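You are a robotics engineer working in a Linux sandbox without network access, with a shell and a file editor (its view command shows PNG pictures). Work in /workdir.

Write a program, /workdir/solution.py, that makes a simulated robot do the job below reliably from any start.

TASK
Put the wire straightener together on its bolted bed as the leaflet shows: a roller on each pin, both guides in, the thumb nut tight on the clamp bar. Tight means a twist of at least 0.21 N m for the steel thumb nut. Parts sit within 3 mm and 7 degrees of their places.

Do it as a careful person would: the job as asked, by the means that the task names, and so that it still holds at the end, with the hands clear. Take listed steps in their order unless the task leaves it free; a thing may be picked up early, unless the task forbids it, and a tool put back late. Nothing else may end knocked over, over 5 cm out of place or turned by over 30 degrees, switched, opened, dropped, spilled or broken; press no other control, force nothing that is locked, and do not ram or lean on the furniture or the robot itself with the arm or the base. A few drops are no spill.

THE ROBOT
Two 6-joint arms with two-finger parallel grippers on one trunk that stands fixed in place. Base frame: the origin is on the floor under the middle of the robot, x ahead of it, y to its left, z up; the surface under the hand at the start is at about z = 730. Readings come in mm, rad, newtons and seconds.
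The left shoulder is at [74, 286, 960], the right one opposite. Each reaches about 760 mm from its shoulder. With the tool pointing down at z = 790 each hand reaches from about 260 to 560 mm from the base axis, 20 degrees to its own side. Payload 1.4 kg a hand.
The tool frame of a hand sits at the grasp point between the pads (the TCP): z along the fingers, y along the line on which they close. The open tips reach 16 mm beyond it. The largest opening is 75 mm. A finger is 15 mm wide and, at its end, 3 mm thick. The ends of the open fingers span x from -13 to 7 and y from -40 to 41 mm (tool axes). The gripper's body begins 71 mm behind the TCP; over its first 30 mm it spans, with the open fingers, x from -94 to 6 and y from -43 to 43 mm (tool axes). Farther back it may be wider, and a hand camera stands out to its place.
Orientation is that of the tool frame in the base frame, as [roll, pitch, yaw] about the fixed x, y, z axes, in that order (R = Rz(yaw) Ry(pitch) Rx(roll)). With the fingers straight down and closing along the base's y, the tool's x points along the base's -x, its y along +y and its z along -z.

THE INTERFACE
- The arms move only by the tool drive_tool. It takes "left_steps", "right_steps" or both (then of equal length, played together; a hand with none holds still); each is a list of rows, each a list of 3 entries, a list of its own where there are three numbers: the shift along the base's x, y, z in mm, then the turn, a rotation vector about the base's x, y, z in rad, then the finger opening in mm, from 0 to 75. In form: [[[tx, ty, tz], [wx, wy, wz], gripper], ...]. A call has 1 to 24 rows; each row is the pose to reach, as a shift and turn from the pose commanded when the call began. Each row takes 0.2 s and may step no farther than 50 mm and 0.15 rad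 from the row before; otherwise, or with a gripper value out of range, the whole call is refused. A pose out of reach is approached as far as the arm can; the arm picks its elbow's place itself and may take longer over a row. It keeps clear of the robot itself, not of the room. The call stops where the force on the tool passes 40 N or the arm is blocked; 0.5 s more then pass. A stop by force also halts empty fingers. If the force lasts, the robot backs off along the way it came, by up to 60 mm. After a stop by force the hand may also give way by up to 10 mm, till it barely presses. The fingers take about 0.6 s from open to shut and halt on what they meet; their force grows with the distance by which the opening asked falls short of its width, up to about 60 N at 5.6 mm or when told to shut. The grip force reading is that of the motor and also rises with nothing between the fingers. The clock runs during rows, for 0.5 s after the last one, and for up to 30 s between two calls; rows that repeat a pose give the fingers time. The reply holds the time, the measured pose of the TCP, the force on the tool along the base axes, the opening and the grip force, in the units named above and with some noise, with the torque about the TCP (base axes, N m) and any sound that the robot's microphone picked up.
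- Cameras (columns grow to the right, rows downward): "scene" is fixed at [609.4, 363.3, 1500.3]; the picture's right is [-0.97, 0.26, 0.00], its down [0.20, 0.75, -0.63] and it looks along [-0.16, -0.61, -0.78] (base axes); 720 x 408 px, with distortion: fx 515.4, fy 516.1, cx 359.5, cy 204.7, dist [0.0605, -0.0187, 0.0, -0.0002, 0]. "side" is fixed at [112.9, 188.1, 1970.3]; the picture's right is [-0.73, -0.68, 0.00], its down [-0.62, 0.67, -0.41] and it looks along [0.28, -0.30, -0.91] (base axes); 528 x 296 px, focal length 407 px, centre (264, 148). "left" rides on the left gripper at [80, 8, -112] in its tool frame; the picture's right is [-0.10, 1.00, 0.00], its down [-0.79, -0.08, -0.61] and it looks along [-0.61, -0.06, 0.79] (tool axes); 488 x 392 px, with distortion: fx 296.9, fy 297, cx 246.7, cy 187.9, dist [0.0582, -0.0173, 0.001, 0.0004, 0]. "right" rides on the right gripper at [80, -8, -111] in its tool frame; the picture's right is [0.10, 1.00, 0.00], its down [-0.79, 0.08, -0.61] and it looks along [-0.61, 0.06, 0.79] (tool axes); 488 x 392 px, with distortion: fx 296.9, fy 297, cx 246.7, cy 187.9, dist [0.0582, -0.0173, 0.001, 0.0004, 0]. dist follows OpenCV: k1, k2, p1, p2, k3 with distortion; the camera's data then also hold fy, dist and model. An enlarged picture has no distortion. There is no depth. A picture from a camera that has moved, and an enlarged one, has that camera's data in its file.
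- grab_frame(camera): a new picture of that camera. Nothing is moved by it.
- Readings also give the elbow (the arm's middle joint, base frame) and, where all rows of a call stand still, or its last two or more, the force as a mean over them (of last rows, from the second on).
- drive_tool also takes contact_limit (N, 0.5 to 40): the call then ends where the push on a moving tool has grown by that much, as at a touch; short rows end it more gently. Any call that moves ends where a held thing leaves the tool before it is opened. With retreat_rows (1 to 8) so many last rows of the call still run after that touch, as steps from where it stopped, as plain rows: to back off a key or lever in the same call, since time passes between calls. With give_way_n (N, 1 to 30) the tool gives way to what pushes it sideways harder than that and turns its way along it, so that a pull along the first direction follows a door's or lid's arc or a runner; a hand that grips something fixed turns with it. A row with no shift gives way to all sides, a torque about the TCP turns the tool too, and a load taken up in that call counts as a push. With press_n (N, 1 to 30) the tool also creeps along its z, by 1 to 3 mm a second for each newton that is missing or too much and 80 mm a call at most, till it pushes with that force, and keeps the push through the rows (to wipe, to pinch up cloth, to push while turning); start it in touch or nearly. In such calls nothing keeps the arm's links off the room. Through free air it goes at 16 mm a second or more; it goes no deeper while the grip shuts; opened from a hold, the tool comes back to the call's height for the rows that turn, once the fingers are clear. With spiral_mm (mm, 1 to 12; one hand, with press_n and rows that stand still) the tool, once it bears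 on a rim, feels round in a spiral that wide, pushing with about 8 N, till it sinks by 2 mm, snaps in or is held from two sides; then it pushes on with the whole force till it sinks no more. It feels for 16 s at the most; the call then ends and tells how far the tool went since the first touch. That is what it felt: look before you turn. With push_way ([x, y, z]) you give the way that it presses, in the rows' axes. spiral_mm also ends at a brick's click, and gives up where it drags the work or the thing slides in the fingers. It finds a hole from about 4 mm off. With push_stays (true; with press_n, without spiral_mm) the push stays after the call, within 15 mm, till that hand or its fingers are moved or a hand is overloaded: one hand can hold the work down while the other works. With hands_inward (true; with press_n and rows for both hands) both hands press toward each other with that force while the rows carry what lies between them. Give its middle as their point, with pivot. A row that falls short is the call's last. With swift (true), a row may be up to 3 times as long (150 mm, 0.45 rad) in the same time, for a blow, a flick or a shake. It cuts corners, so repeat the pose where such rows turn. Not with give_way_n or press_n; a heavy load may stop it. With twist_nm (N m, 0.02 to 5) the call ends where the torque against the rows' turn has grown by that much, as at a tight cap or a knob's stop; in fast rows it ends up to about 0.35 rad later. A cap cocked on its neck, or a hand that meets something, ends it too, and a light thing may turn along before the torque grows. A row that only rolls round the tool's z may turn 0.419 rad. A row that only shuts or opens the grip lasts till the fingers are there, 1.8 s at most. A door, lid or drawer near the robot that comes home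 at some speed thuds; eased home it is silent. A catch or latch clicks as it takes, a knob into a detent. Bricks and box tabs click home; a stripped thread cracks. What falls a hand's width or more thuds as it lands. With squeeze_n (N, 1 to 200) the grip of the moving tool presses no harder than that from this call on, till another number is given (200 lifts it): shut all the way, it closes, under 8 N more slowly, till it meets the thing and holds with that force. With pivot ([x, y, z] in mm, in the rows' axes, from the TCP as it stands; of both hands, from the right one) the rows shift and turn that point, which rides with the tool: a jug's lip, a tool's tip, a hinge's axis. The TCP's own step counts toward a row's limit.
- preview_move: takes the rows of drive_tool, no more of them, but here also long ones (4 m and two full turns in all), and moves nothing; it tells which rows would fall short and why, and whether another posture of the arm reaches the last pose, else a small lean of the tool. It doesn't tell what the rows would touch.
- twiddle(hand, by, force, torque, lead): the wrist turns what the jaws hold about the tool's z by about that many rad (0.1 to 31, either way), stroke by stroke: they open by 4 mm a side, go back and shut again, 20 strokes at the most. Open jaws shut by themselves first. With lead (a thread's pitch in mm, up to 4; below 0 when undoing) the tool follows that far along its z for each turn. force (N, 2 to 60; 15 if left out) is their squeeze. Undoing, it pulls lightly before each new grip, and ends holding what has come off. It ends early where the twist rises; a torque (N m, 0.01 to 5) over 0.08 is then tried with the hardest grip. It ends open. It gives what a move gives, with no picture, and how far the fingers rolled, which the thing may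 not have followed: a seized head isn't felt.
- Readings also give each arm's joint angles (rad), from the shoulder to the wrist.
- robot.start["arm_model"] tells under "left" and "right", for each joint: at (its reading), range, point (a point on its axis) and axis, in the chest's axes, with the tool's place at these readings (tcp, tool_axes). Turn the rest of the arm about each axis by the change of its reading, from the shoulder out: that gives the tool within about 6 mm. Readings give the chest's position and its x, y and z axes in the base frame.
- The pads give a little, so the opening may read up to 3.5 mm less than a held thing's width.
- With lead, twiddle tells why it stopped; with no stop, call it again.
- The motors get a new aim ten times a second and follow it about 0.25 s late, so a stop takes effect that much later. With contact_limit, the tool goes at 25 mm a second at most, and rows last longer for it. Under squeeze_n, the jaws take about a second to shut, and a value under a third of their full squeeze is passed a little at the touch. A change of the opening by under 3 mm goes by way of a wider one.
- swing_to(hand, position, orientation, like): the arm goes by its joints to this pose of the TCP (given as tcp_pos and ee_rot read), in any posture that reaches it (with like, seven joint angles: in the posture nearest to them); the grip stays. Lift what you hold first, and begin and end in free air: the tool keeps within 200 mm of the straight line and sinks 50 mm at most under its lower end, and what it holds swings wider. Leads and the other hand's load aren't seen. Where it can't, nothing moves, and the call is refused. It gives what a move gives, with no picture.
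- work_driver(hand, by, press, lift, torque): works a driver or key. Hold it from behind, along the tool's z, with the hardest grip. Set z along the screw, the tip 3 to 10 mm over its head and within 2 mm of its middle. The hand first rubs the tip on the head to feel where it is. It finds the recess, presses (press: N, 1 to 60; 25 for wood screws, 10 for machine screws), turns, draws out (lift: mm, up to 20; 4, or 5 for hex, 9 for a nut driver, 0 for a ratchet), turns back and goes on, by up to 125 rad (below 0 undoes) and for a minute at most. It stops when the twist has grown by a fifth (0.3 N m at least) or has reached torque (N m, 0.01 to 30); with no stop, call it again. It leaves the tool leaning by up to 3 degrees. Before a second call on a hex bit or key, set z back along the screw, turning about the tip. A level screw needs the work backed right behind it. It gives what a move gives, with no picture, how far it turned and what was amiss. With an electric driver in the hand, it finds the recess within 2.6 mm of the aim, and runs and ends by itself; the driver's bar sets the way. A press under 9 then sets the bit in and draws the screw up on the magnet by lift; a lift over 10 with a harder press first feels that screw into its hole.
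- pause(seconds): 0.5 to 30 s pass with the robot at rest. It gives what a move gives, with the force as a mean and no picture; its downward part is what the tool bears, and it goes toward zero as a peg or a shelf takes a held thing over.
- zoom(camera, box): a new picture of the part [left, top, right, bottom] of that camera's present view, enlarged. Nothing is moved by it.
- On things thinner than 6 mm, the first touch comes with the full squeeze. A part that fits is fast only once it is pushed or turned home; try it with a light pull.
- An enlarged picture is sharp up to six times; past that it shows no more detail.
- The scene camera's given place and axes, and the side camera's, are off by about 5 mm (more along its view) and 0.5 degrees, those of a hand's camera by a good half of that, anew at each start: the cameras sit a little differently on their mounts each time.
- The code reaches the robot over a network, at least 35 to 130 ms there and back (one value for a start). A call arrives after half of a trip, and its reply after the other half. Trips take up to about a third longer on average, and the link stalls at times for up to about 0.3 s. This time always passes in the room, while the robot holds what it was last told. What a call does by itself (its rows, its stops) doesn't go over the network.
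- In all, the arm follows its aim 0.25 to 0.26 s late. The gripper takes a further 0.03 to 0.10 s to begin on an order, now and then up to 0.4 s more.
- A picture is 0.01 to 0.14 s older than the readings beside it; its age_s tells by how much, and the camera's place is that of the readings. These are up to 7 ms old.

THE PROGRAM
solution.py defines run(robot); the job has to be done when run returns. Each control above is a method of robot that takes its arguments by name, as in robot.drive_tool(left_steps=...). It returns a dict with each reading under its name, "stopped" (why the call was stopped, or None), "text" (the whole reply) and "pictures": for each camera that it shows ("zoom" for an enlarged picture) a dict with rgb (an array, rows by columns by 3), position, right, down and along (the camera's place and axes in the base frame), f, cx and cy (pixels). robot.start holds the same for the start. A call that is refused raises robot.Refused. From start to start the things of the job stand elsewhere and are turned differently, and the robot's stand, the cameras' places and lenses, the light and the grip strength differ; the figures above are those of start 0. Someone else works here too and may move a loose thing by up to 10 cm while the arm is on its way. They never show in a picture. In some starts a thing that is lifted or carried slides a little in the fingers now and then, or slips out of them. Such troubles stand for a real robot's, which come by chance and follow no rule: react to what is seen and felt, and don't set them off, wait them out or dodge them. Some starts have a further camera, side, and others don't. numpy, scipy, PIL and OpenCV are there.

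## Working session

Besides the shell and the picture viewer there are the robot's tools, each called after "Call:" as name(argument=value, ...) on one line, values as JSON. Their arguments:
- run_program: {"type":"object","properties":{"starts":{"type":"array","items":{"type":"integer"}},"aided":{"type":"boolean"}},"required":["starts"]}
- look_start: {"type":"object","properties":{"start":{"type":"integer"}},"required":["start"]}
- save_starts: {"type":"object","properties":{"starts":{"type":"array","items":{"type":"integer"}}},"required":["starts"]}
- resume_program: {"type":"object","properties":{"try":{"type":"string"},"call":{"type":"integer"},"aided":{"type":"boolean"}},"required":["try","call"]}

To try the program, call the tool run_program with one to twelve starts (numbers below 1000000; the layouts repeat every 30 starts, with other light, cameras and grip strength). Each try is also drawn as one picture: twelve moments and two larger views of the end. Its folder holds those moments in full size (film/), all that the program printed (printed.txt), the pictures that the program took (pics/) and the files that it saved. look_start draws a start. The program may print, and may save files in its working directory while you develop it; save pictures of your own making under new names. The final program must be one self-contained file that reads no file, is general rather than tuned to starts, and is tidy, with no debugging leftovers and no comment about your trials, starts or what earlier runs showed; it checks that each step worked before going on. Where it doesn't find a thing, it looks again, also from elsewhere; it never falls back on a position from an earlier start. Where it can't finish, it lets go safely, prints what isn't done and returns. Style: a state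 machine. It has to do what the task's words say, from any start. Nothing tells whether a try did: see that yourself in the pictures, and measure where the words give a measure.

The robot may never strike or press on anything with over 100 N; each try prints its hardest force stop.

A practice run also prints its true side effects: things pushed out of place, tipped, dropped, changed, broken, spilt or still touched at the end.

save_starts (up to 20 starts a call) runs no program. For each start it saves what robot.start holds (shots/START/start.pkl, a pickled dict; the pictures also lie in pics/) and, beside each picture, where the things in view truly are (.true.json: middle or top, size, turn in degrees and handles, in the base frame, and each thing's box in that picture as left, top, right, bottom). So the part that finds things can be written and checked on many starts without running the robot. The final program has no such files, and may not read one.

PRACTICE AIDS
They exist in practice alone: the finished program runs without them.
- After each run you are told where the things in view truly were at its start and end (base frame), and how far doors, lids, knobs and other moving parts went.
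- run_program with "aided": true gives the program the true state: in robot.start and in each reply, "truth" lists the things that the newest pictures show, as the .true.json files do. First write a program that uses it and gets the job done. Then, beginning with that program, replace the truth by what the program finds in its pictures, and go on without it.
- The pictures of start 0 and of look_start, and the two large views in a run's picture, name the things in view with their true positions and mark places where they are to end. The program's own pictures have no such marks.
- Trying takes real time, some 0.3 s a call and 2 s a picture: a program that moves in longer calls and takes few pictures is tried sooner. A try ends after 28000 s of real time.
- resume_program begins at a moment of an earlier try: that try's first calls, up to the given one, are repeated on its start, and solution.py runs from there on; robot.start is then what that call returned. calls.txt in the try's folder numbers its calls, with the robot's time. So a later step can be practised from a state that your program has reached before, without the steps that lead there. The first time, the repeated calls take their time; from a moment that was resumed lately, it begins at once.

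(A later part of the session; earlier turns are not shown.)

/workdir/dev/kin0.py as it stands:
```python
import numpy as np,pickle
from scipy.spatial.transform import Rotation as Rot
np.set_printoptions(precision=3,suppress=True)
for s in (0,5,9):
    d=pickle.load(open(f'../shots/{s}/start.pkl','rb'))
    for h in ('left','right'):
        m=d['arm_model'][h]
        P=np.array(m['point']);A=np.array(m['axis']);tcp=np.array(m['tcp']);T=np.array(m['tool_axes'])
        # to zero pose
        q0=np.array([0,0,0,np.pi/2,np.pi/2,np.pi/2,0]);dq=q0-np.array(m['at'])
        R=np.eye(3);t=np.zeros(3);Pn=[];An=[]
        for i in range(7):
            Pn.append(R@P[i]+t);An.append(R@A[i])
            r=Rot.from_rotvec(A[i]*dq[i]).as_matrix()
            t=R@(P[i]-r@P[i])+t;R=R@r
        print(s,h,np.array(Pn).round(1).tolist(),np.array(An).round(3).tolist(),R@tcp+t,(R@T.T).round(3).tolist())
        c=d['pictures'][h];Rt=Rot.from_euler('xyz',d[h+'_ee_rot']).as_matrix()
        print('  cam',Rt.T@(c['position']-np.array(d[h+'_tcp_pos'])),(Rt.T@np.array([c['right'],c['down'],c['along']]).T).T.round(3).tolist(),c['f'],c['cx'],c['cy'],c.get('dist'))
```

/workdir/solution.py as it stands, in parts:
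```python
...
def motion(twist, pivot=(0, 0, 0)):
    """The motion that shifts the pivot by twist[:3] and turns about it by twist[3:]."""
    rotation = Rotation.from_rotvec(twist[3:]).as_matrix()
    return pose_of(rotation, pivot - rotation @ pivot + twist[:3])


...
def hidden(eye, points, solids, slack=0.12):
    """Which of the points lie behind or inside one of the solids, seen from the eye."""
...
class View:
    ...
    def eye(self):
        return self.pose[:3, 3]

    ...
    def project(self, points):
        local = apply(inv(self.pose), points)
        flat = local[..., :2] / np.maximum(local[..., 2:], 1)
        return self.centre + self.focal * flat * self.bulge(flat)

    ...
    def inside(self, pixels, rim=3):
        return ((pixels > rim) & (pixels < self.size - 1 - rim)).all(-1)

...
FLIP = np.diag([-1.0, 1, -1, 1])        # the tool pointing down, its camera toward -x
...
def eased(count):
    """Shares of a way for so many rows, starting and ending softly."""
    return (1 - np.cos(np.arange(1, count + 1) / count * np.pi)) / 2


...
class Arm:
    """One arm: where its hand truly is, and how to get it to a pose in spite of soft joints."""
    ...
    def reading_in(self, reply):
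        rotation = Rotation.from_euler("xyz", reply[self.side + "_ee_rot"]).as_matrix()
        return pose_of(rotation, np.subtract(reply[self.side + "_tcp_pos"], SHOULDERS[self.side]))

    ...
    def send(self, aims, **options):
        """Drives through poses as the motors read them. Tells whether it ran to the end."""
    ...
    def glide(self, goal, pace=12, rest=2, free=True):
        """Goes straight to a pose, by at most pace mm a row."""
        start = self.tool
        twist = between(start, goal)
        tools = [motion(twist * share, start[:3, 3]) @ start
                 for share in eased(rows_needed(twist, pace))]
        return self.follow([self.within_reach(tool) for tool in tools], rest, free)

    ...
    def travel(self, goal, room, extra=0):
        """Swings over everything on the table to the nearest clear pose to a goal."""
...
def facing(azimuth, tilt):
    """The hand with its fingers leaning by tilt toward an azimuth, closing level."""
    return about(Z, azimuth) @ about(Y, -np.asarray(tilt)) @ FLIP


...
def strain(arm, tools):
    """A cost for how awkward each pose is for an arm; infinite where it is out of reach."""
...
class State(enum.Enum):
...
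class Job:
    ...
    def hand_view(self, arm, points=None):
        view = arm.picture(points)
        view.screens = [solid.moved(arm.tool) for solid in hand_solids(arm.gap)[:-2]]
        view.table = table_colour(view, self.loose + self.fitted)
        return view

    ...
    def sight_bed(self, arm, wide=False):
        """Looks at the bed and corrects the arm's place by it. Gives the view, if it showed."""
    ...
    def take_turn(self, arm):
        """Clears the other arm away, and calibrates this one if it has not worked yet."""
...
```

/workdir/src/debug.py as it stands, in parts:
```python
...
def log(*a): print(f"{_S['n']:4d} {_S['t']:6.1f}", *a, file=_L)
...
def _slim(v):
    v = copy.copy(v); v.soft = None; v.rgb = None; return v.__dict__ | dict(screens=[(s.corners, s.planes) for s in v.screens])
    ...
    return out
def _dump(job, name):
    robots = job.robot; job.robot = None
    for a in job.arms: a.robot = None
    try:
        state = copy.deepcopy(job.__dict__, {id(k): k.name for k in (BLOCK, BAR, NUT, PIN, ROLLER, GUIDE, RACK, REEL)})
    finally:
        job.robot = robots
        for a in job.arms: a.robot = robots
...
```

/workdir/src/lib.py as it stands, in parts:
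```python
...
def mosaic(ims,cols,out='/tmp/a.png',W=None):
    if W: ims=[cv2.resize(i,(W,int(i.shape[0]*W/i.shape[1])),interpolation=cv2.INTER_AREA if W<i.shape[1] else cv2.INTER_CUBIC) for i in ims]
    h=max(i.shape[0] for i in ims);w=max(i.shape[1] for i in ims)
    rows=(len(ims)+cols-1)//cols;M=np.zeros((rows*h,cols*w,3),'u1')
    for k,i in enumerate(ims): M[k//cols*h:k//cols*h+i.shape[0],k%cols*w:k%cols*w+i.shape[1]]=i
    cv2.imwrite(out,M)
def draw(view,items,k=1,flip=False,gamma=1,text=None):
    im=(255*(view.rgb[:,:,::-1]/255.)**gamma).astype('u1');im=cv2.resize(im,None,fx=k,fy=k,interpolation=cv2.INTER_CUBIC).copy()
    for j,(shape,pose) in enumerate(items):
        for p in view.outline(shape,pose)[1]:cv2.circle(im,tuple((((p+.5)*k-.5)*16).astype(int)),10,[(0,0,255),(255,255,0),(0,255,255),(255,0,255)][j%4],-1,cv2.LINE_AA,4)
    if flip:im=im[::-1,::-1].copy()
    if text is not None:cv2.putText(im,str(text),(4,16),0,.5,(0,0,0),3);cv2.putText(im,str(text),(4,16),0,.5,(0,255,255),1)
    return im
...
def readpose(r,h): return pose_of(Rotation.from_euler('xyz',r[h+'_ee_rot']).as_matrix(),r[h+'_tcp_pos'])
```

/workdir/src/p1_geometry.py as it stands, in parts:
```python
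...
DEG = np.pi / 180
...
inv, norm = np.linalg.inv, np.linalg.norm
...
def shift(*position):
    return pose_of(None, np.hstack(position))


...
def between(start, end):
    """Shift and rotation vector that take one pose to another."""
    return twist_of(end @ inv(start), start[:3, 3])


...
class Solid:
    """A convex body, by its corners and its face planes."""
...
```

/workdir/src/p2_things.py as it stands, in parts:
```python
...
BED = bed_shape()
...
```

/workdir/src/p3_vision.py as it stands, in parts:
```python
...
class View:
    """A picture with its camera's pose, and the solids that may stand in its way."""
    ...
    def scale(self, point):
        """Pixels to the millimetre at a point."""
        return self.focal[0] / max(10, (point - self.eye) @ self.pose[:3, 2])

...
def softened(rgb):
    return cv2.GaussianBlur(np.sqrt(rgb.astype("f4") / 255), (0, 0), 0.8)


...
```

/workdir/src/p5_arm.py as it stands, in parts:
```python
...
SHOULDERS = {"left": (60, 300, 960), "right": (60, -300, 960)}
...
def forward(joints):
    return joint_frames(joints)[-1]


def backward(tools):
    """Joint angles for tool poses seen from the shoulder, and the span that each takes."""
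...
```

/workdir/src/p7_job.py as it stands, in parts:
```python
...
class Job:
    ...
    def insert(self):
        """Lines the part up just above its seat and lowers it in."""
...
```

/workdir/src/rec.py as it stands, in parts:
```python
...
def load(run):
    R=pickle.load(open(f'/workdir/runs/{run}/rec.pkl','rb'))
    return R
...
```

```bash
cd /workdir; cat > /tmp/t10.py <<'E'
import sys;sys.path.insert(0,'/workdir/src')
from lib import *
L=pickle.load(open('/workdir/runs/009_start0/log.pkl','rb'))
exec(open('/workdir/dev/kin0.py').read().split("if __name__")[0]) if 0 else None
Q=np.array([backward(shift(-np.array(SHOULDERS['right']))@readpose(l['r'],'right'))[0] for l in L])/DEG
C=np.array([l['tag'] for l in L])/DEG
dq=np.diff(Q,axis=0);dc=np.diff(C,axis=0)
print(Q[0],C[0])
sg=np.sign((dq*dc).sum(0));C=C*sg;E=C-Q;E-=E[:48].mean(0);dc=dc*sg
for i in list(range(0,30))+list(range(48,69)):print(i,' '.join(f'{dc[i,j]:5.2f} {dq[i,j]:5.2f} {E[i+1,j]:5.2f} |' for j in range(6)))
E
python3 /tmp/t10.py
```

```text
[28.81 50.13 67.04 35.12 -1.12  2.85] [28.82 50.62 66.5  35.3  -0.99  3.12]
0  0.16  0.13  0.04 |  0.20  0.27  0.50 |  0.29  0.37 -0.72 |  0.56  0.09  0.77 |  0.38  0.25  0.30 |  0.60  0.49  0.37 |
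1  0.16  0.25 -0.05 |  0.20  0.40  0.30 |  0.29 -0.41 -0.01 |  0.56  1.08  0.25 |  0.38  0.29  0.40 |  0.60  0.52  0.46 |
2  0.16  0.21 -0.10 |  0.20  0.20  0.31 |  0.29  0.41 -0.13 |  0.56  0.34  0.47 |  0.38  0.25  0.53 |  0.60  0.74  0.32 |
3  0.16  0.06  0.00 |  0.20 -0.04  0.54 |  0.29  0.69 -0.53 |  0.56  0.20  0.82 |  0.38  0.48  0.44 |  0.60  0.66  0.25 |
4 -0.16 -0.18  0.02 |  0.20  0.33  0.42 |  0.29 -0.10 -0.14 | -0.56 -0.02  0.29 |  0.38  0.22  0.61 |  0.60  0.21  0.64 |
5 -0.16 -0.03 -0.11 | -0.20  0.08  0.14 | -0.29 -0.63  0.20 | -0.56 -0.02 -0.24 |  0.38  0.59  0.41 | -0.60 -0.05  0.09 |
6 -0.16 -0.13 -0.14 | -0.20 -0.04 -0.02 | -0.29 -0.11  0.02 | -0.56 -0.52 -0.28 | -0.38 -0.12  0.14 | -0.60 -0.15 -0.36 |
7 -0.16 -0.29 -0.01 | -0.20  0.01 -0.22 | -0.29 -0.25 -0.02 | -0.56 -0.42 -0.42 | -0.38 -0.04 -0.20 | -0.60 -0.55 -0.41 |
8 -0.16 -0.29  0.12 | -0.20  0.07 -0.50 | -0.29 -0.70  0.38 | -0.56  0.04 -1.02 | -0.38 -0.26 -0.32 | -0.60 -0.75 -0.26 |
9 -0.16  0.07 -0.11 | -0.20 -0.69 -0.01 | -0.29  0.68 -0.59 | -0.56 -1.49 -0.09 | -0.38 -0.64 -0.07 | -0.60 -0.35 -0.52 |
10 -0.16 -0.20 -0.07 | -0.20 -0.11 -0.10 | -0.29 -0.41 -0.48 | -0.56 -0.31 -0.33 | -0.38 -0.22 -0.23 | -0.60 -0.66 -0.46 |
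11 -0.16 -0.18 -0.04 | -0.20  0.00 -0.30 | -0.29 -0.82  0.05 | -0.56 -0.14 -0.74 | -0.38 -0.08 -0.54 | -0.60 -0.69 -0.37 |
12 -0.16 -0.18 -0.02 | -0.20 -0.24 -0.26 | -0.29 -0.27  0.03 | -0.56 -0.90 -0.40 | -0.38 -0.60 -0.33 | -0.60 -0.58 -0.39 |
13 -0.16 -0.11 -0.08 | -0.20 -0.02 -0.44 | -0.29 -0.65  0.39 | -0.56 -0.13 -0.83 | -0.38 -0.38 -0.33 | -0.60 -0.64 -0.35 |
14 -0.16 -0.23 -0.01 | -0.20 -0.48 -0.16 | -0.29  0.36 -0.25 |  0.56 -0.16 -0.11 | -0.38 -0.39 -0.32 | -0.60 -0.29 -0.66 |
15  0.16  0.10  0.05 | -0.20 -0.00 -0.36 | -0.29 -0.65  0.11 |  0.56  0.06  0.38 | -0.38 -0.14 -0.57 | -0.60 -0.69 -0.57 |
16  0.16  0.13  0.08 | -0.20 -0.42 -0.14 | -0.29 -0.00 -0.18 |  0.56  0.45  0.49 | -0.38 -0.40 -0.55 | -0.60 -0.71 -0.46 |
17  0.16  0.21  0.04 |  0.20  0.02  0.04 |  0.29  0.39 -0.28 |  0.56  0.34  0.71 | -0.38 -0.74 -0.19 |  0.60  0.07  0.07 |
18  0.16  0.32 -0.12 |  0.20 -0.01  0.25 |  0.29  0.31 -0.30 |  0.56  0.52  0.75 | -0.38 -0.52 -0.05 |  0.60  0.37  0.30 |
19  0.16  0.00  0.03 |  0.20  0.21  0.24 |  0.29 -0.27  0.26 |  0.56  0.89  0.41 | -0.38 -0.15 -0.29 |  0.60  0.45  0.46 |
20  0.16  0.21 -0.01 |  0.20  0.24  0.19 |  0.29  0.33  0.22 |  0.56  0.59  0.37 |  0.38  0.05  0.05 |  0.60  0.33  0.72 |
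21  0.16  0.04  0.11 |  0.20  0.30  0.09 |  0.29  0.09  0.42 |  0.56  0.79  0.14 |  0.38  0.19  0.24 |  0.60  0.75  0.57 |
22  0.16  0.18  0.09 |  0.20  0.45 -0.16 |  0.29 -0.29  1.00 |  0.56  1.18 -0.49 |  0.38  0.15  0.48 |  0.60  0.69  0.48 |
23  0.16  0.29 -0.04 |  0.20 -0.24  0.28 |  0.29  1.68 -0.39 |  0.56 -0.39  0.46 |  0.38  0.20  0.66 |  0.60  0.74  0.34 |
24  0.16  0.05  0.07 |  0.20  0.37  0.11 |  0.29 -0.18  0.08 | -0.56  0.12 -0.22 |  0.38  0.73  0.31 |  0.60  0.67  0.27 |
25  0.16  0.23 -0.00 |  0.20  0.12  0.18 |  0.29  0.10  0.27 | -0.56 -0.24 -0.53 |  0.38  0.37  0.32 |  0.60  0.68  0.19 |
26 -0.16 -0.13 -0.03 |  0.20  0.04  0.35 |  0.29  0.54  0.03 | -0.56 -0.84 -0.25 |  0.38  0.45  0.26 |  0.60  0.23  0.56 |
27 -0.16 -0.09 -0.09 |  0.20  0.26  0.29 |  0.29  0.87 -0.56 | -0.56 -0.82  0.01 |  0.38  0.25  0.39 |  0.60  0.86  0.30 |
28 -0.16 -0.29  0.04 |  0.20  0.23  0.26 |  0.29 -0.24 -0.03 | -0.56  0.03 -0.57 |  0.38  0.44  0.34 |  0.60  0.05  0.85 |
29 -0.16 -0.21  0.08 | -0.20 -0.04  0.10 | -0.29 -0.10 -0.22 | -0.56 -0.94 -0.18 |  0.38  0.45  0.27 | -0.60  0.13  0.12 |
48 -0.05 -0.08 -0.09 |  1.10  0.71 -0.11 |  1.61  1.18  0.89 |  4.59  3.76  0.09 |  0.01  0.14  0.37 | -5.46 -4.38 -0.68 |
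49  0.40  0.31  0.00 | -1.67 -1.24 -0.55 |  0.60  0.96  0.52 | -3.80 -2.74 -0.96 |  0.24  0.31  0.30 |  3.23  2.26  0.30 |
50 -0.89 -0.86 -0.03 |  0.93  0.20  0.19 | -2.24 -1.89  0.17 | -0.26 -0.72 -0.50 | -0.96 -0.27 -0.40 |  0.63  0.57  0.36 |
51  0.51  0.49 -0.01 | -0.09 -0.10  0.20 |  3.10  3.38 -0.11 |  4.28  3.15  0.63 |  0.07 -0.15 -0.17 |  0.02  0.17  0.21 |
52  0.12  0.10  0.01 |  0.01  0.05  0.16 | -2.76 -2.75 -0.12 | -1.30 -0.35 -0.31 | -0.80 -0.84 -0.13 | -2.04 -1.06 -0.77 |
53 -0.32 -0.25 -0.07 |  1.20  0.69  0.66 |  2.56  2.70 -0.26 | -1.82 -1.50 -0.63 |  0.23  0.13 -0.03 |  0.07 -0.44 -0.26 |
54  0.17  0.16 -0.05 | -1.32 -1.14  0.48 | -1.74 -0.71 -1.29 |  2.66  0.94  1.10 | -1.72 -1.46 -0.29 |  1.81  1.19  0.35 |
55 -0.82 -0.83 -0.03 |  1.19  1.12  0.55 |  1.27  0.12 -0.14 | -3.25 -1.72 -0.44 |  3.25  2.64  0.32 | -3.39 -2.52 -0.52 |
56  0.40  0.32  0.05 | -1.64 -0.81 -0.28 | -1.08 -1.68  0.46 |  2.78  2.56 -0.21 | -3.23 -2.55 -0.36 | -0.04 -0.17 -0.38 |
57  0.11  0.05  0.11 |  0.12 -0.16  0.00 | -1.15 -0.47 -0.23 | -1.08 -0.68 -0.61 |  0.34  0.06 -0.08 |  3.72  2.74  0.60 |
58 -0.33 -0.20 -0.01 |  1.78  1.11  0.67 |  0.88  1.22 -0.57 | -2.37 -2.69 -0.29 |  1.65  1.05  0.53 |  1.53  1.45  0.67 |
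59  0.39  0.18  0.19 |  0.03  0.34  0.36 |  0.43 -0.01 -0.12 |  1.60  0.74  0.57 | -0.04  0.17  0.31 |  0.41  0.40  0.68 |
60  0.81  0.84  0.17 | -1.19 -0.36 -0.47 |  0.83  0.27  0.43 |  0.36  0.78  0.15 | -0.45 -0.06 -0.09 | -1.26 -0.29 -0.29 |
61 -0.85 -0.68 -0.01 |  0.66 -0.20  0.39 | -0.15  1.29 -1.01 |  2.17  1.36  0.96 | -2.07 -1.94 -0.22 | -0.34 -0.25 -0.37 |
62  0.82  0.75  0.07 |  0.56  0.61  0.33 | -2.23 -3.05 -0.18 | -0.34  0.40  0.22 |  4.33  3.85  0.26 |  1.37  0.54  0.46 |
63 -1.25 -1.16 -0.02 |  0.01  0.12  0.22 |  2.80  2.56  0.06 | -0.21 -0.02  0.03 | -2.51 -2.02 -0.22 | -4.35 -3.50 -0.39 |
64  1.04  1.08 -0.05 | -0.12 -0.07  0.18 | -2.00 -1.70 -0.24 | -1.42 -1.10 -0.28 | -0.19 -0.17 -0.24 |  4.19  3.46  0.34 |
65 -1.22 -1.24 -0.03 | -0.46 -0.11 -0.17 |  1.11  0.71  0.17 | -2.55 -2.09 -0.74 |  1.38  0.83  0.31 | -5.49 -4.45 -0.70 |
66  1.15  1.06  0.07 | -0.53 -0.34 -0.35 |  1.01  1.12  0.05 |  0.19 -0.04 -0.52 |  0.61  0.36  0.56 |  0.30 -0.13 -0.27 |
67 -0.66 -0.49 -0.11 | -0.20 -0.29 -0.26 |  0.12  0.10  0.07 |  2.48  1.69  0.27 | -2.91 -2.14 -0.21 |  1.05  0.28  0.50 |
68  0.87  0.87 -0.11 | -0.49 -0.19 -0.56 | -2.69 -3.14  0.52 | -1.37 -0.14 -0.95 |  1.64  0.84  0.59 |  1.87  2.12  0.25 |
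```

```bash
cd /workdir; cat > /tmp/t10.py <<'E'
import sys;sys.path.insert(0,'/workdir/src')
from lib import *
L=pickle.load(open('/workdir/runs/009_start0/log.pkl','rb'))
Q=np.array([backward(shift(-np.array(SHOULDERS['right']))@readpose(l['r'],'right'))[0] for l in L])/DEG
J=np.array([l['r']['right_joint angles'] for l in L])[:,[0,1,3,4,5,6]]/DEG
print(L[0]['r']['right_joint angles'],Q[0]);
A=np.linalg.lstsq(np.c_[J,np.ones(70)],Q,rcond=None)[0];print(A.round(2));print('resid',(np.c_[J,np.ones(70)]@A-Q).std(0).round(3))
cam=[View(l['pic']).read_pose for l in L];M=[inv(readpose(l['r'],'right'))@c for l,c in zip(L,cam)]
d=np.array([between(M[0],m) for m in M]);print('mount sd',d.std(0)[:3],d.std(0)[3:]/DEG)
C=np.array([l['tag'] for l in L])/DEG;sg=np.sign((np.diff(Q,axis=0)*np.diff(C,axis=0)).sum(0));C=C*sg
P=np.array([between(forward(c*DEG),forward(q*DEG)) for c,q in zip(C,Q)]);P[:,3:]/=DEG
print(P[:30].round(2));print(L[3]['r']['text'])
E
python3 /tmp/t10.py
```

```text
[0.503, 0.876, 0.0, 1.169, 0.614, 1.59, 0.051] [28.81 50.13 67.04 35.12 -1.12  2.85]
[[ 0.98  0.01 -0.08  0.05  0.02  0.01]
 [-0.01  0.99  0.   -0.04  0.02 -0.01]
 [ 0.    0.01  0.98  0.02  0.01 -0.  ]
 [ 0.    0.01 -0.    1.   -0.01 -0.  ]
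 [-0.01 -0.01  0.   -0.01 -0.99 -0.  ]
 [-0.   -0.    0.02 -0.02 -0.01  0.99]
 [ 1.9   0.31  3.03  0.41 87.64  0.72]]
resid [0.04 0.05 0.1  0.09 0.05 0.05]
mount sd [0.18 0.19 0.17] [0.04 0.04 0.03]
[[-0.5  -1.03  1.78 -0.14 -0.24  0.17]
 [ 1.05 -1.01  1.27 -0.13 -0.59  0.18]
 [ 1.73 -0.05  2.66 -0.24 -0.64  0.32]
 [ 1.95  0.27  2.26 -0.24 -0.77  0.19]
 [ 2.2  -0.27  2.56 -0.04 -0.88  0.08]
 [ 2.29 -1.32  2.94 -0.44 -0.81  0.35]
 [ 0.24  0.1   1.76 -0.32 -0.19  0.05]
 [-1.71  0.58 -0.61 -0.13  0.36 -0.22]
 [-2.73 -0.19 -2.87 -0.02  0.86 -0.24]
 [-3.1  -1.52 -3.92 -0.2   1.29 -0.18]
 [-3.94 -0.09 -3.77 -0.07  0.85 -0.28]
 [-4.44 -0.31 -4.32 -0.07  1.09 -0.19]
 [-4.19  0.51 -3.85  0.09  1.28  0.02]
 [-2.59  0.49 -3.18  0.12  0.88 -0.11]
 [-3.05  0.82 -3.5  -0.01  1.09 -0.01]
 [-2.59  0.53 -3.56  0.3   0.84 -0.34]
 [ 0.32  2.15 -2.53  0.75  0.33 -0.19]
 [ 0.05  1.49 -2.02  0.7   0.27 -0.14]
 [ 1.13  0.93 -0.48  0.31 -0.25  0.15]
 [ 1.05  2.02  1.39  0.21 -0.55  0.44]
 [ 2.69  1.85  3.98  0.42 -0.66  0.54]
 [ 2.67  1.03  3.3   0.   -0.74  0.65]
 [ 3.29 -0.44  3.14 -0.14 -0.67  0.31]
 [ 3.36 -0.86  3.29 -0.42 -0.5   0.16]
 [ 1.07 -1.23  0.74 -0.5  -0.55  0.09]
 [ 0.42 -1.6   0.91 -0.38 -0.05  0.07]
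 [-0.   -1.05  2.27 -0.39 -0.01  0.06]
 [ 0.15 -0.79  2.71 -0.38 -0.23  0.45]
 [-1.89 -1.42 -0.67 -0.56  0.09  0.23]
 [-0.92 -2.54  1.23 -0.77  0.08  0.62]]
time_s: 12.4
left_tcp_pos: [229.2, 382.4, 1018.4]
left_ee_rot: [3.135, 0.007, -2.835]
left_wrist_force: [0.7, -0.1, 0.8]
left_mean force: [-0.08, -0.19, 0.14]
left_moment: [0.03, 0.0, 0.02]
left_opening: 74.9
left_grasp_force: 0.0
left_joint angles: [-0.421, -0.152, 0.0, 1.81, 1.475, 1.576, -0.113]
left_elbow: [39.3, 294.4, 1218.4]
right_tcp_pos: [521.3, -37.1, 826.1]
right_ee_rot: [3.11, 0.435, -2.717]
right_wrist_force: [-4.8, -2.9, 0.1]
right_mean force: [-2.8, -1.6, 0.18]
right_moment: [-0.01, -0.04, 0.04]
right_opening: 75.0
right_grasp_force: 0.1
right_joint angles: [0.513, 0.888, 0.0, 1.18, 0.637, 1.578, 0.082]
right_elbow: [255.6, -188.5, 1126.3]
right joints allow a turn about the tool's z of: [1.92, -2.094]
chest position: [0.1, 0.1, 960.1]
chest axes: [[1.0, 0.0, 0.0], [0.0, 1.0, 0.0], [0.0, 0.0, 1.0]]
```

```bash
cd /workdir/src; cat > /tmp/exp.py <<'E'
def run(robot):
    L=open('log.txt','w');np.set_printoptions(precision=2,suppress=True,linewidth=200)
    a=Arm(robot,'right',np.eye(4));l=Arm(robot,'left',np.eye(4))
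    l.glide(shift(230,380,1020)@FLIP,40)
    P=shift(540,-40,860)@facing(.45,.5);a.glide(P,30);a.glide(P,30)
    def go(T,n=4,rest=2,tag='',**k):
        s=a.command;tw=between(s,T)
        a.send([motion(tw*e,s[:3,3])@s for e in eased(n)]+[T]*rest,**k)
        e=between(T,a.reading_in(a.reply));print(tag,e[:3],e[3:]/DEG,(a.joints-backward(T)[0])/DEG,file=L)
    C=a.command
    for i in range(5):go(shift(0,0,8)@C,tag='up  ');go(C,tag='down')
    for i in range(6):go(shift(0,0,-.02*(i+1))@C,1,1,tag='tiny')
    for i in range(3):go(a.command,1,1,tag='zero')
    for i in range(12):go(shift(0,0,-.3*(i+1))@C,1,1,tag='z   ')
    C=a.command
    for i in range(12):go(shift(-.13*(i+1),.27*(i+1),0)@C,1,1,tag='tang')
    C=a.command
    for i in range(16):go(shift(-.27*(i+1),-.13*(i+1),0)@C,1,1,tag='rad ')
    C=a.command
    for i in range(3):go(shift(0,0,8)@C,4,10,tag='up10');go(C,4,10,tag='dn10')
    for i in range(3):go(shift(0,0,8)@C,12,0,tag='upsl');go(C,12,0,tag='dnsl')
E
cat p[0-6]*.py /tmp/exp.py > ../solution.py
```

```text
(no output)
```

Call:
run_program(starts=[0])

```text
start 0: the program ran to its end; ended at 117 s after 74 calls; force stops 0; side effects: none; picture: runs/012_start0/film.png
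truly, at the start (base frame, mm): slide block middle [392.0, -102.0, 738.0], turned -67.0 degrees; axle pin middle [362.0, -192.0, 763.0], turned -91.0 degrees; grooved roller middle [326.0, 96.0, 737.0], turned -173.0 degrees; axle pin middle [400.0, -193.0, 763.0], turned -91.0 degrees; grooved roller middle [299.0, -147.0, 737.0], turned 178.0 degrees; axle pin middle [438.0, -193.0, 763.0], turned -91.0 degrees; grooved roller middle [429.0, -295.0, 737.0], turned 151.0 degrees; axle pin middle [476.0, -194.0, 763.0], turned -91.0 degrees; grooved roller middle [316.0, -381.0, 737.0], turned -77.0 degrees; axle pin middle [514.0, -195.0, 763.0], turned -91.0 degrees; grooved roller middle [450.0, -358.0, 737.0], turned -98.0 degrees; wire guide middle [249.0, -284.0, 748.0], turned 70.0 degrees; wire guide middle [595.0, 54.0, 748.0], turned -50.0 degrees; clamp bar middle [593.0, -180.0, 736.0], turned -46.0 degrees; steel thumb nut middle [603.0, -267.0, 737.0], turned 159.0 degrees; pin rack middle [438.0, -193.0, 743.0], turned -91.0 degrees
truly, at the end (base frame, mm): slide block middle [392.0, -102.0, 738.0], turned -67.0 degrees; axle pin middle [362.0, -192.0, 763.0], turned -91.0 degrees; grooved roller middle [326.0, 96.0, 737.0], turned -173.0 degrees; axle pin middle [400.0, -193.0, 763.0], turned -91.0 degrees; grooved roller middle [299.0, -147.0, 737.0], turned 178.0 degrees; axle pin middle [438.0, -193.0, 763.0], turned -91.0 degrees; grooved roller middle [429.0, -295.0, 737.0], turned 151.0 degrees; axle pin middle [476.0, -194.0, 763.0], turned -91.0 degrees; wire guide middle [249.0, -284.0, 748.0], turned 70.0 degrees; wire guide middle [595.0, 54.0, 748.0], turned -50.0 degrees; clamp bar middle [593.0, -180.0, 736.0], turned -46.0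 degrees; steel thumb nut middle [603.0, -267.0, 737.0], turned 159.0 degrees; pin rack middle [438.0, -193.0, 743.0], turned -91.0 degrees; leaflet middle [790.0, -154.0, 863.0], turned -93.0 degrees; copper reel middle [390.0, 295.0, 740.0], turned -90.0 degrees; brown reel box right side middle [417.0, 413.0, 731.0], turned to 0.0 degrees (shut 90.0, open 0.0)
truly, parts that move: brown reel box right side turns from 90 (shut) to 0 (open) degrees: 0 at the start, 0 to 0 on the way, 0 at the end
```

```bash
cd /workdir; cat runs/012_start0/log.txt
```

```text
up   [-0.31  2.01 -4.86] [0.2  0.31 0.27] [ 0.09  0.58  0.02 -0.42  0.38 -0.01]
down [-2.21  0.81 -0.16] [0.03 0.68 0.27] [ 0.06  0.19 -0.48  0.87  0.41 -0.02]
up   [-0.01  1.51 -3.26] [0.2  0.31 0.16] [ 0.03  0.52 -0.25 -0.09  0.35  0.04]
down [-1.61  0.11  0.84] [0.06 0.63 0.16] [-0.03  0.14 -0.61  0.99  0.39 -0.  ]
up   [ 1.29  1.31 -2.36] [0.33 0.06 0.05] [-0.05  0.47 -0.28 -0.3   0.32  0.07]
down [-2.21 -0.09  0.44] [0.03 0.68 0.16] [-0.02  0.05 -0.36  0.9   0.39  0.01]
up   [ 1.69  1.81 -1.46] [ 0.38 -0.05  0.16] [-0.03  0.48 -0.46 -0.24  0.36 -0.02]
down [-2.21 -0.09 -0.16] [0.06 0.63 0.16] [-0.02  0.01 -0.14  0.66  0.39  0.01]
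up   [ 0.49  0.61 -3.56] [0.25 0.21 0.1 ] [-0.08  0.41  0.05 -0.4   0.37 -0.01]
down [-1.41 -0.09  0.64] [0.06 0.63 0.22] [-0.07  0.17 -0.61  0.96  0.44 -0.09]
tiny [-1.51 -0.09  0.56] [0.06 0.63 0.22] [-0.06  0.15 -0.56  0.93  0.44 -0.08]
tiny [-1.51 -0.19  0.48] [0.06 0.63 0.22] [-0.07  0.14 -0.52  0.9   0.44 -0.09]
tiny [-1.51 -0.19  0.4 ] [0.06 0.63 0.22] [-0.07  0.14 -0.51  0.89  0.44 -0.09]
tiny [-1.61 -0.19  0.32] [0.06 0.63 0.22] [-0.06  0.12 -0.45  0.85  0.44 -0.09]
tiny [-1.61 -0.19  0.34] [0.06 0.63 0.22] [-0.06  0.12 -0.46  0.86  0.44 -0.09]
tiny [-1.61 -0.19  0.26] [0.06 0.63 0.22] [-0.06  0.13 -0.44  0.84  0.44 -0.09]
zero [-1.61 -0.09  0.16] [0.06 0.63 0.22] [-0.05  0.14 -0.45  0.83  0.43 -0.08]
zero [-1.61 -0.09  0.16] [0.06 0.63 0.22] [-0.05  0.14 -0.45  0.83  0.43 -0.08]
zero [-1.61 -0.09  0.06] [0.06 0.63 0.22] [-0.05  0.15 -0.44  0.81  0.43 -0.08]
z    [-1.61 -0.09  0.24] [0.06 0.63 0.22] [-0.05  0.14 -0.47  0.85  0.43 -0.08]
z    [-1.61 -0.09  0.54] [0.06 0.63 0.22] [-0.05  0.13 -0.51  0.91  0.43 -0.08]
z    [-1.61 -0.09  0.74] [0.06 0.63 0.22] [-0.05  0.12 -0.54  0.94  0.43 -0.08]
z    [-1.91 -0.89  0.44] [0.03 0.68 0.04] [-0.11  0.01 -0.3   0.87  0.38  0.03]
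z    [-1.71 -0.69  0.64] [0.03 0.68 0.04] [-0.1   0.08 -0.47  0.97  0.38  0.04]
z    [-1.41 -0.39  0.74] [0.13 0.47 0.1 ] [-0.08 -0.06 -0.18  0.59  0.39 -0.01]
z    [-1.41 -0.39  0.94] [0.08 0.57 0.1 ] [-0.09  0.05 -0.46  0.87  0.39 -0.  ]
z    [-1.01 -0.09  1.04] [0.11 0.52 0.1 ] [-0.08  0.13 -0.59  0.88  0.38  0.  ]
z    [-1.01 -0.09  1.24] [0.11 0.52 0.1 ] [-0.08  0.12 -0.62  0.91  0.38  0.  ]
z    [-1.11 -0.09  1.44] [0.11 0.52 0.1 ] [-0.07  0.08 -0.61  0.93  0.38  0.01]
z    [-1.11 -0.09  1.64] [0.11 0.52 0.1 ] [-0.07  0.07 -0.63  0.97  0.38  0.01]
z    [-0.81 -0.59  1.54] [0.15 0.42 0.1 ] [-0.14 -0.04 -0.38  0.71  0.41 -0.05]
tang [-0.78  0.64  1.84] [0.15 0.42 0.22] [-0.02  0.11 -0.72  0.9   0.41 -0.05]
tang [-1.45 -0.13  0.84] [0.11 0.52 0.22] [-0.07  0.02 -0.35  0.74  0.43 -0.09]
tang [-1.32 -0.4   0.74] [0.11 0.52 0.22] [-0.1   0.02 -0.33  0.72  0.45 -0.12]
tang [-1.29 -0.77  0.64] [0.11 0.52 0.22] [-0.14 -0.02 -0.24  0.66  0.47 -0.15]
tang [-1.16 -1.04  0.54] [0.11 0.52 0.22] [-0.17 -0.02 -0.22  0.64  0.48 -0.18]
tang [-1.33 -0.81  0.34] [0.11 0.52 0.27] [-0.14 -0.02 -0.17  0.59  0.5  -0.21]
tang [-1.2   0.02  0.54] [0.1  0.52 0.39] [-0.08  0.11 -0.45  0.74  0.52 -0.25]
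tang [-1.27 -0.05  0.44] [0.1  0.52 0.39] [-0.08  0.09 -0.38  0.7   0.52 -0.25]
tang [-1.14 -0.12  0.64] [0.1  0.52 0.39] [-0.09  0.1  -0.45  0.75  0.53 -0.27]
tang [-1.01 -0.29  0.64] [0.1  0.52 0.39] [-0.12  0.11 -0.47  0.76  0.54 -0.29]
tang [-0.08 -0.16  1.64] [0.18 0.37 0.39] [-0.15  0.12 -0.67  0.78  0.55 -0.32]
tang [1.45 0.77 1.04] [0.25 0.21 0.39] [-0.14  0.46 -1.1   0.69  0.54 -0.32]
rad  [1.62 1.   1.14] [0.25 0.21 0.39] [-0.13  0.53 -1.24  0.77  0.53 -0.3 ]
rad  [1.79 1.13 1.04] [0.25 0.21 0.39] [-0.12  0.59 -1.33  0.79  0.53 -0.3 ]
rad  [1.96 1.46 1.04] [0.23 0.26 0.5 ] [-0.11  0.73 -1.6   0.98  0.58 -0.39]
rad  [1.33 0.79 0.24] [0.2  0.31 0.39] [-0.13  0.59 -1.18  0.75  0.54 -0.31]
rad  [1.5  0.92 0.24] [0.2  0.31 0.39] [-0.13  0.65 -1.28  0.8   0.54 -0.3 ]
rad  [-0.33  0.45 -1.76] [-0.06  0.63  0.45] [-0.06  0.67 -0.97  0.88  0.46 -0.33]
rad  [-0.16  0.58 -1.86] [-0.06  0.63  0.45] [-0.05  0.73 -1.06  0.9   0.46 -0.33]
rad  [-0.99 -0.09 -3.76] [-0.19  0.89  0.45] [-0.08  0.84 -0.89  0.92  0.48 -0.34]
rad  [-1.52 -0.06 -3.36] [-0.19  0.89  0.45] [-0.05  0.69 -0.73  0.9   0.47 -0.31]
rad  [-2.35 -0.63 -4.06] [-0.19  0.89  0.45] [-0.06  0.46 -0.14  0.54  0.47 -0.32]
rad  [-1.98 -0.2  -3.76] [-0.19  0.89  0.51] [-0.04  0.58 -0.44  0.71  0.49 -0.36]
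rad  [-2.71 -0.17 -3.36] [-0.19  0.89  0.51] [ 0.    0.39 -0.19  0.65  0.47 -0.32]
rad  [-2.24 -0.14 -2.56] [-0.16  0.84  0.51] [-0.02  0.41 -0.38  0.78  0.48 -0.34]
rad  [-1.97 -0.01 -2.56] [-0.16  0.84  0.51] [-0.02  0.49 -0.52  0.84  0.48 -0.34]
rad  [-2.3  -1.28 -3.06] [-0.19  0.89  0.45] [-0.13  0.33 -0.15  0.67  0.5  -0.39]
rad  [-2.23 -0.25 -2.26] [-0.16  0.84  0.51] [-0.03  0.38 -0.4   0.82  0.48 -0.35]
up10 [ 0.77  0.45 -2.96] [0.16 0.17 0.45] [-0.11  0.44 -0.12 -0.26  0.46 -0.39]
dn10 [-0.93 -0.75  1.04] [-0.04  0.58  0.33] [-0.13  0.16 -0.69  1.04  0.44 -0.3 ]
up10 [ 0.47  1.35 -2.96] [0.19 0.12 0.51] [-0.    0.42 -0.08 -0.34  0.43 -0.35]
dn10 [-1.33  0.45  1.44] [0.01 0.48 0.45] [ 0.    0.08 -0.61  0.93  0.42 -0.28]
up10 [2.07 1.85 0.14] [ 0.29 -0.09  0.45] [-0.03  0.49 -0.85  0.13  0.41 -0.33]
dn10 [-1.23  1.35  2.14] [0.06 0.37 0.51] [ 0.08  0.07 -0.71  0.93  0.41 -0.26]
upsl [ 1.07  2.05 -1.16] [0.24 0.01 0.45] [ 0.04  0.46 -0.52 -0.05  0.38 -0.26]
dnsl [-0.73  0.45  1.94] [0.06 0.37 0.45] [-0.03  0.08 -0.69  0.89  0.43 -0.31]
upsl [ 1.07  2.15 -1.96] [0.24 0.01 0.45] [ 0.05  0.51 -0.43 -0.19  0.38 -0.25]
dnsl [-0.93  0.55  2.04] [0.06 0.37 0.39] [-0.    0.04 -0.64  0.89  0.39 -0.24]
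upsl [ 0.87  1.65 -2.16] [0.24 0.01 0.45] [ 0.01  0.4  -0.19 -0.32  0.4  -0.29]
dnsl [-0.83  0.65  1.54] [0.06 0.37 0.45] [-0.    0.1  -0.63  0.82  0.42 -0.29]
```

```bash
cd /workdir; python3 src/rec.py 011_start0 14,18 2 2 && echo ok
```

```text
ok
```

View /tmp/a.png

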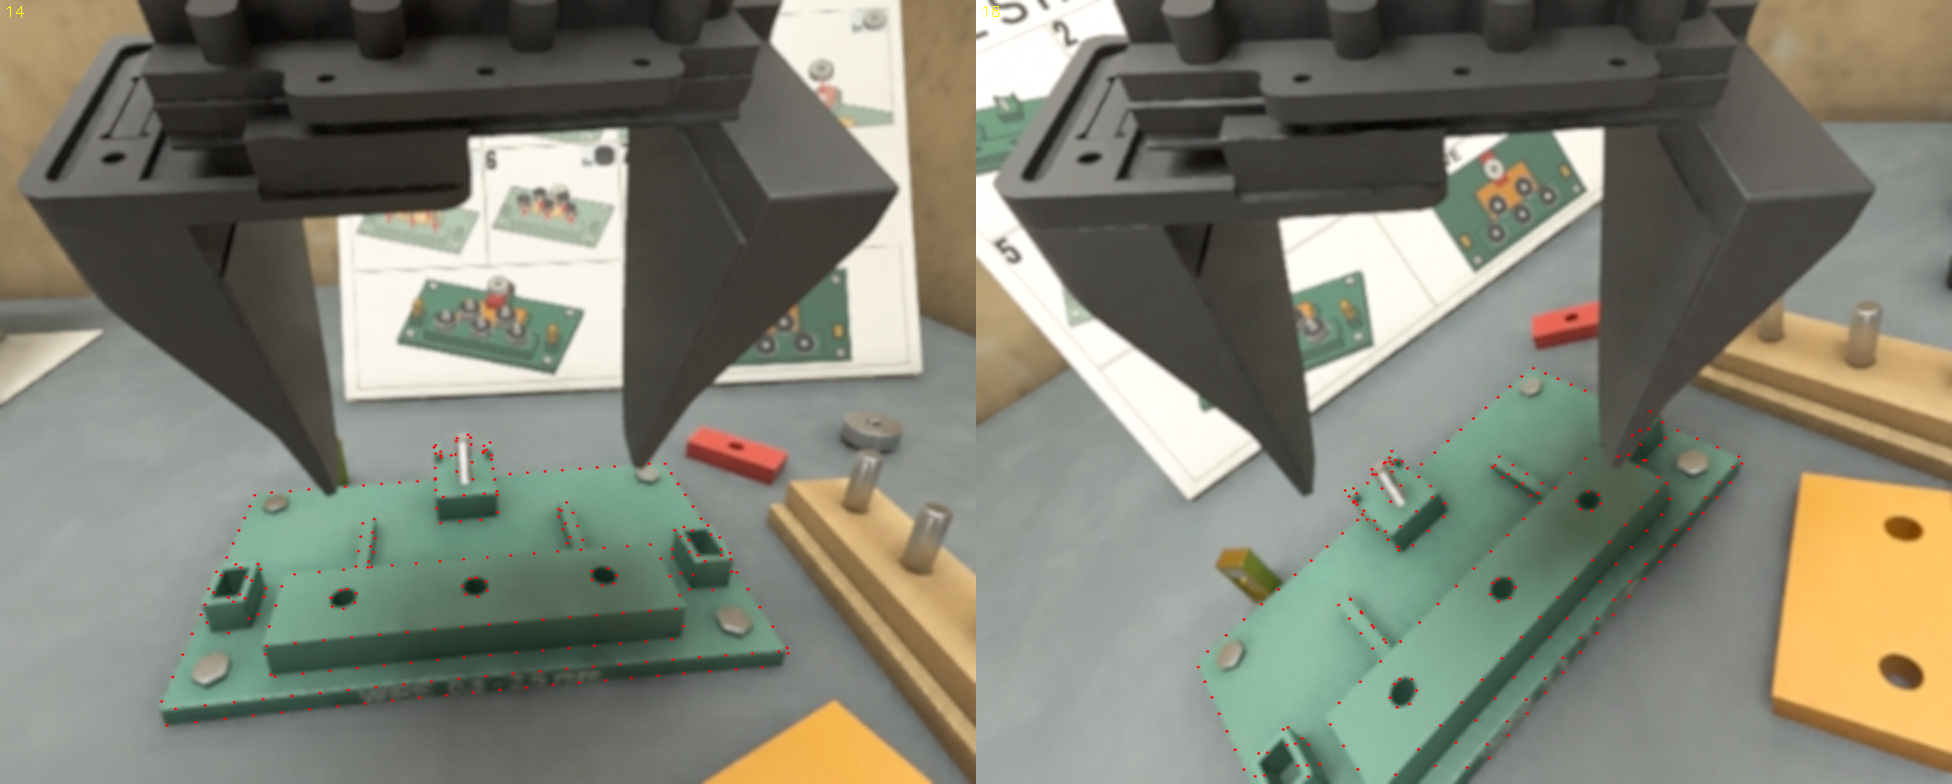

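```bash
cd /workdir/src; python3 - <<'E'
p=open('debug.py').read()
i=p.index('def _dump');j=p.index('def run(robot)')
p=p[:i]+p[j:]
open('debug.py','w').write(p)
E
cat > /tmp/exp.py <<'E'
def prepare(job):
    rng=np.random.default_rng(1);out=[]
    for arm in job.arms:
        job.take_turn(arm);n=0
        toward = np.arctan2(*-arm.shoulder[1::-1, 3])
        while n<9:
            T=shift(rng.uniform(-45,45),rng.uniform(-100,100),20)@facing(toward+rng.uniform(-1.2,1.2),rng.uniform(-.2,.6))@shift(15,0,-rng.uniform(50,90))
            if not np.isfinite(strain(arm,T)):continue
            n+=1;arm.opening=75.;arm.travel(T,job.room)
            v=job.sight_bed(arm)
            if not v:continue
            group=[v]
            for c in sorted([(45,0,30),(-22,99,20),(-22,-99,20),(-37,0,20),(-55,105,5),(-55,-105,5),(55,105,5),(55,-105,5),(0,48,12),(0,-48,12)],key=lambda c:rng.random()):
                c=np.array(c,float)
                if len(group)<4 and v.inside(v.project(c),50) and not hidden(v.eye,c[None],v.screens)[0]:
                    group.append(job.hand_view(arm,c+np.array([[30,0,0],[-30,0,0],[0,30,0],[0,-30,0],[0,0,25],[0,0,-15]])))
            out.append([dict(_slim(g),rgb=g.rgb) for g in group])
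    pickle.dump(out,open('bed.pkl','wb'));job.seats=[];job.survey=lambda:State.DONE
E
cat p[0-9]*.py debug.py /tmp/exp.py > ../solution.py
```

```text
(no output)
```

Call:
run_program(starts=[1,11])

```text
start 1: the program ran to its end; ended at 125 s after 116 calls; force stops 0; side effects: none; picture: runs/013_start1/film.png
truly, at the start (base frame, mm): slide block middle [475.0, 188.0, 738.0], turned -25.0 degrees; axle pin middle [321.0, -178.0, 763.0], turned -94.0 degrees; grooved roller middle [332.0, -396.0, 737.0], turned -77.0 degrees; axle pin middle [359.0, -181.0, 763.0], turned -94.0 degrees; grooved roller middle [225.0, -59.0, 737.0], turned 154.0 degrees; axle pin middle [397.0, -184.0, 763.0], turned -94.0 degrees; grooved roller middle [580.0, -390.0, 737.0], turned 23.0 degrees; axle pin middle [434.0, -186.0, 763.0], turned -94.0 degrees; grooved roller middle [452.0, -342.0, 737.0], turned 112.0 degrees; axle pin middle [472.0, -189.0, 763.0], turned -94.0 degrees; grooved roller middle [354.0, -258.0, 737.0], turned 135.0 degrees; wire guide middle [545.0, -327.0, 748.0], turned 50.0 degrees; wire guide middle [351.0, 116.0, 748.0], turned -140.0 degrees; clamp bar middle [572.0, -20.0, 736.0], turned 113.0 degrees; steel thumb nut middle [556.0, -193.0, 737.0], turned 117.0 degrees; pin rack middle [397.0, -184.0, 743.0], turned -94.0 degrees
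truly, at the end (base frame, mm): slide block middle [475.0, 188.0, 738.0], turned -25.0 degrees; grooved roller middle [332.0, -396.0, 737.0], turned -77.0 degrees; axle pin middle [359.0, -181.0, 763.0], turned -94.0 degrees; grooved roller middle [225.0, -59.0, 737.0], turned 154.0 degrees; axle pin middle [397.0, -184.0, 763.0], turned -94.0 degrees; grooved roller middle [580.0, -390.0, 737.0], turned 23.0 degrees; axle pin middle [434.0, -186.0, 763.0], turned -94.0 degrees; grooved roller middle [452.0, -342.0, 737.0], turned 112.0 degrees; axle pin middle [472.0, -189.0, 763.0], turned -94.0 degrees; grooved roller middle [354.0, -258.0, 737.0], turned 135.0 degrees; wire guide middle [545.0, -327.0, 748.0], turned 50.0 degrees; wire guide middle [351.0, 116.0, 748.0], turned -140.0 degrees; clamp bar middle [572.0, -20.0, 736.0], turned 113.0 degrees; steel thumb nut middle [556.0, -193.0, 737.0], turned 117.0 degrees; pin rack middle [397.0, -184.0, 743.0], turned -94.0 degrees; brown reel box right front ear middle [275.0, 413.0, 731.0], turned to -0.0 degrees (shut 90.0, open 0.0)
truly, parts that move: brown reel box right front ear turns from 90 (shut) to 0 (open) degrees: -0 at the start, -0 to -0 on the way, -0 at the end

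start 11: the program ran to its end; ended at 129 s after 115 calls; force stops 0; side effects: none; picture: runs/013_start11/film.png
truly, at the start (base frame, mm): slide block middle [339.0, 132.0, 738.0], turned -46.0 degrees; axle pin middle [330.0, -245.0, 763.0], turned -71.0 degrees; grooved roller middle [588.0, -102.0, 737.0], turned 91.0 degrees; axle pin middle [366.0, -233.0, 763.0], turned -71.0 degrees; grooved roller middle [549.0, -225.0, 737.0], turned 159.0 degrees; axle pin middle [402.0, -221.0, 763.0], turned -71.0 degrees; grooved roller middle [460.0, -382.0, 737.0], turned 148.0 degrees; axle pin middle [438.0, -209.0, 763.0], turned -71.0 degrees; grooved roller middle [497.0, -324.0, 737.0], turned 174.0 degrees; axle pin middle [474.0, -196.0, 763.0], turned -71.0 degrees; grooved roller middle [331.0, 1.0, 737.0], turned 174.0 degrees; wire guide middle [300.0, -335.0, 748.0], turned -165.0 degrees; wire guide middle [401.0, -340.0, 748.0], turned 78.0 degrees; clamp bar middle [320.0, -421.0, 736.0], turned -12.0 degrees; steel thumb nut middle [354.0, -359.0, 737.0], turned 18.0 degrees; pin rack middle [402.0, -221.0, 743.0], turned -71.0 degrees
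truly, at the end (base frame, mm): slide block middle [339.0, 132.0, 738.0], turned -46.0 degrees; axle pin middle [330.0, -245.0, 763.0], turned -71.0 degrees; grooved roller middle [588.0, -102.0, 737.0], turned 91.0 degrees; axle pin middle [366.0, -233.0, 763.0], turned -71.0 degrees; grooved roller middle [549.0, -225.0, 737.0], turned 159.0 degrees; axle pin middle [402.0, -221.0, 763.0], turned -71.0 degrees; grooved roller middle [460.0, -382.0, 737.0], turned 148.0 degrees; grooved roller middle [497.0, -324.0, 737.0], turned 174.0 degrees; axle pin middle [474.0, -196.0, 763.0], turned -71.0 degrees; grooved roller middle [331.0, 1.0, 737.0], turned 174.0 degrees; wire guide middle [300.0, -335.0, 748.0], turned -165.0 degrees; wire guide middle [401.0, -340.0, 748.0], turned 78.0 degrees; clamp bar middle [320.0, -421.0, 736.0], turned -12.0 degrees; steel thumb nut middle [354.0, -359.0, 737.0], turned 18.0 degrees; pin rack middle [402.0, -221.0, 743.0], turned -71.0 degrees; copper reel middle [340.0, 295.0, 740.0], turned -90.0 degrees
```

```bash
cd /workdir; cat > /tmp/t11.py <<'E'
import sys;sys.path.insert(0,'/workdir/src')
from lib import *
def mk(d):
    v=View.__new__(View);v.__dict__=dict(d);v.screens=[Solid(*s) for s in v.screens];v.soft=softened(v.rgb);return v
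G=[[mk(d) for d in g] for s in (1,11) for g in pickle.load(open(f'/workdir/runs/013_start{s}/bed.pkl','rb'))]
if __name__=='__main__':
    print(len(G),[len(g) for g in G])
    Zs=[v for g in G for v in g[1:]]
    def pick(c,n):
        c=np.array(c,float);L=sorted(Zs,key=lambda v:norm(v.project(c)-v.size/2)-20*v.scale(c));return L[:n]
    ims=[draw(v,[(BED,np.eye(4))],1,True,.75) for c in [(45,0,30),(-22,99,20),(-55,-105,5),(0,48,12)] for v in pick(c,2)]
    mosaic(ims,4)
E
python3 /tmp/t11.py
```

```text
36 [4, 4, 4, 4, 4, 4, 4, 4, 4, 4, 4, 4, 4, 4, 4, 4, 4, 4, 4, 4, 4, 4, 4, 4, 4, 4, 4, 4, 4, 4, 4, 4, 4, 4, 4, 4]
```

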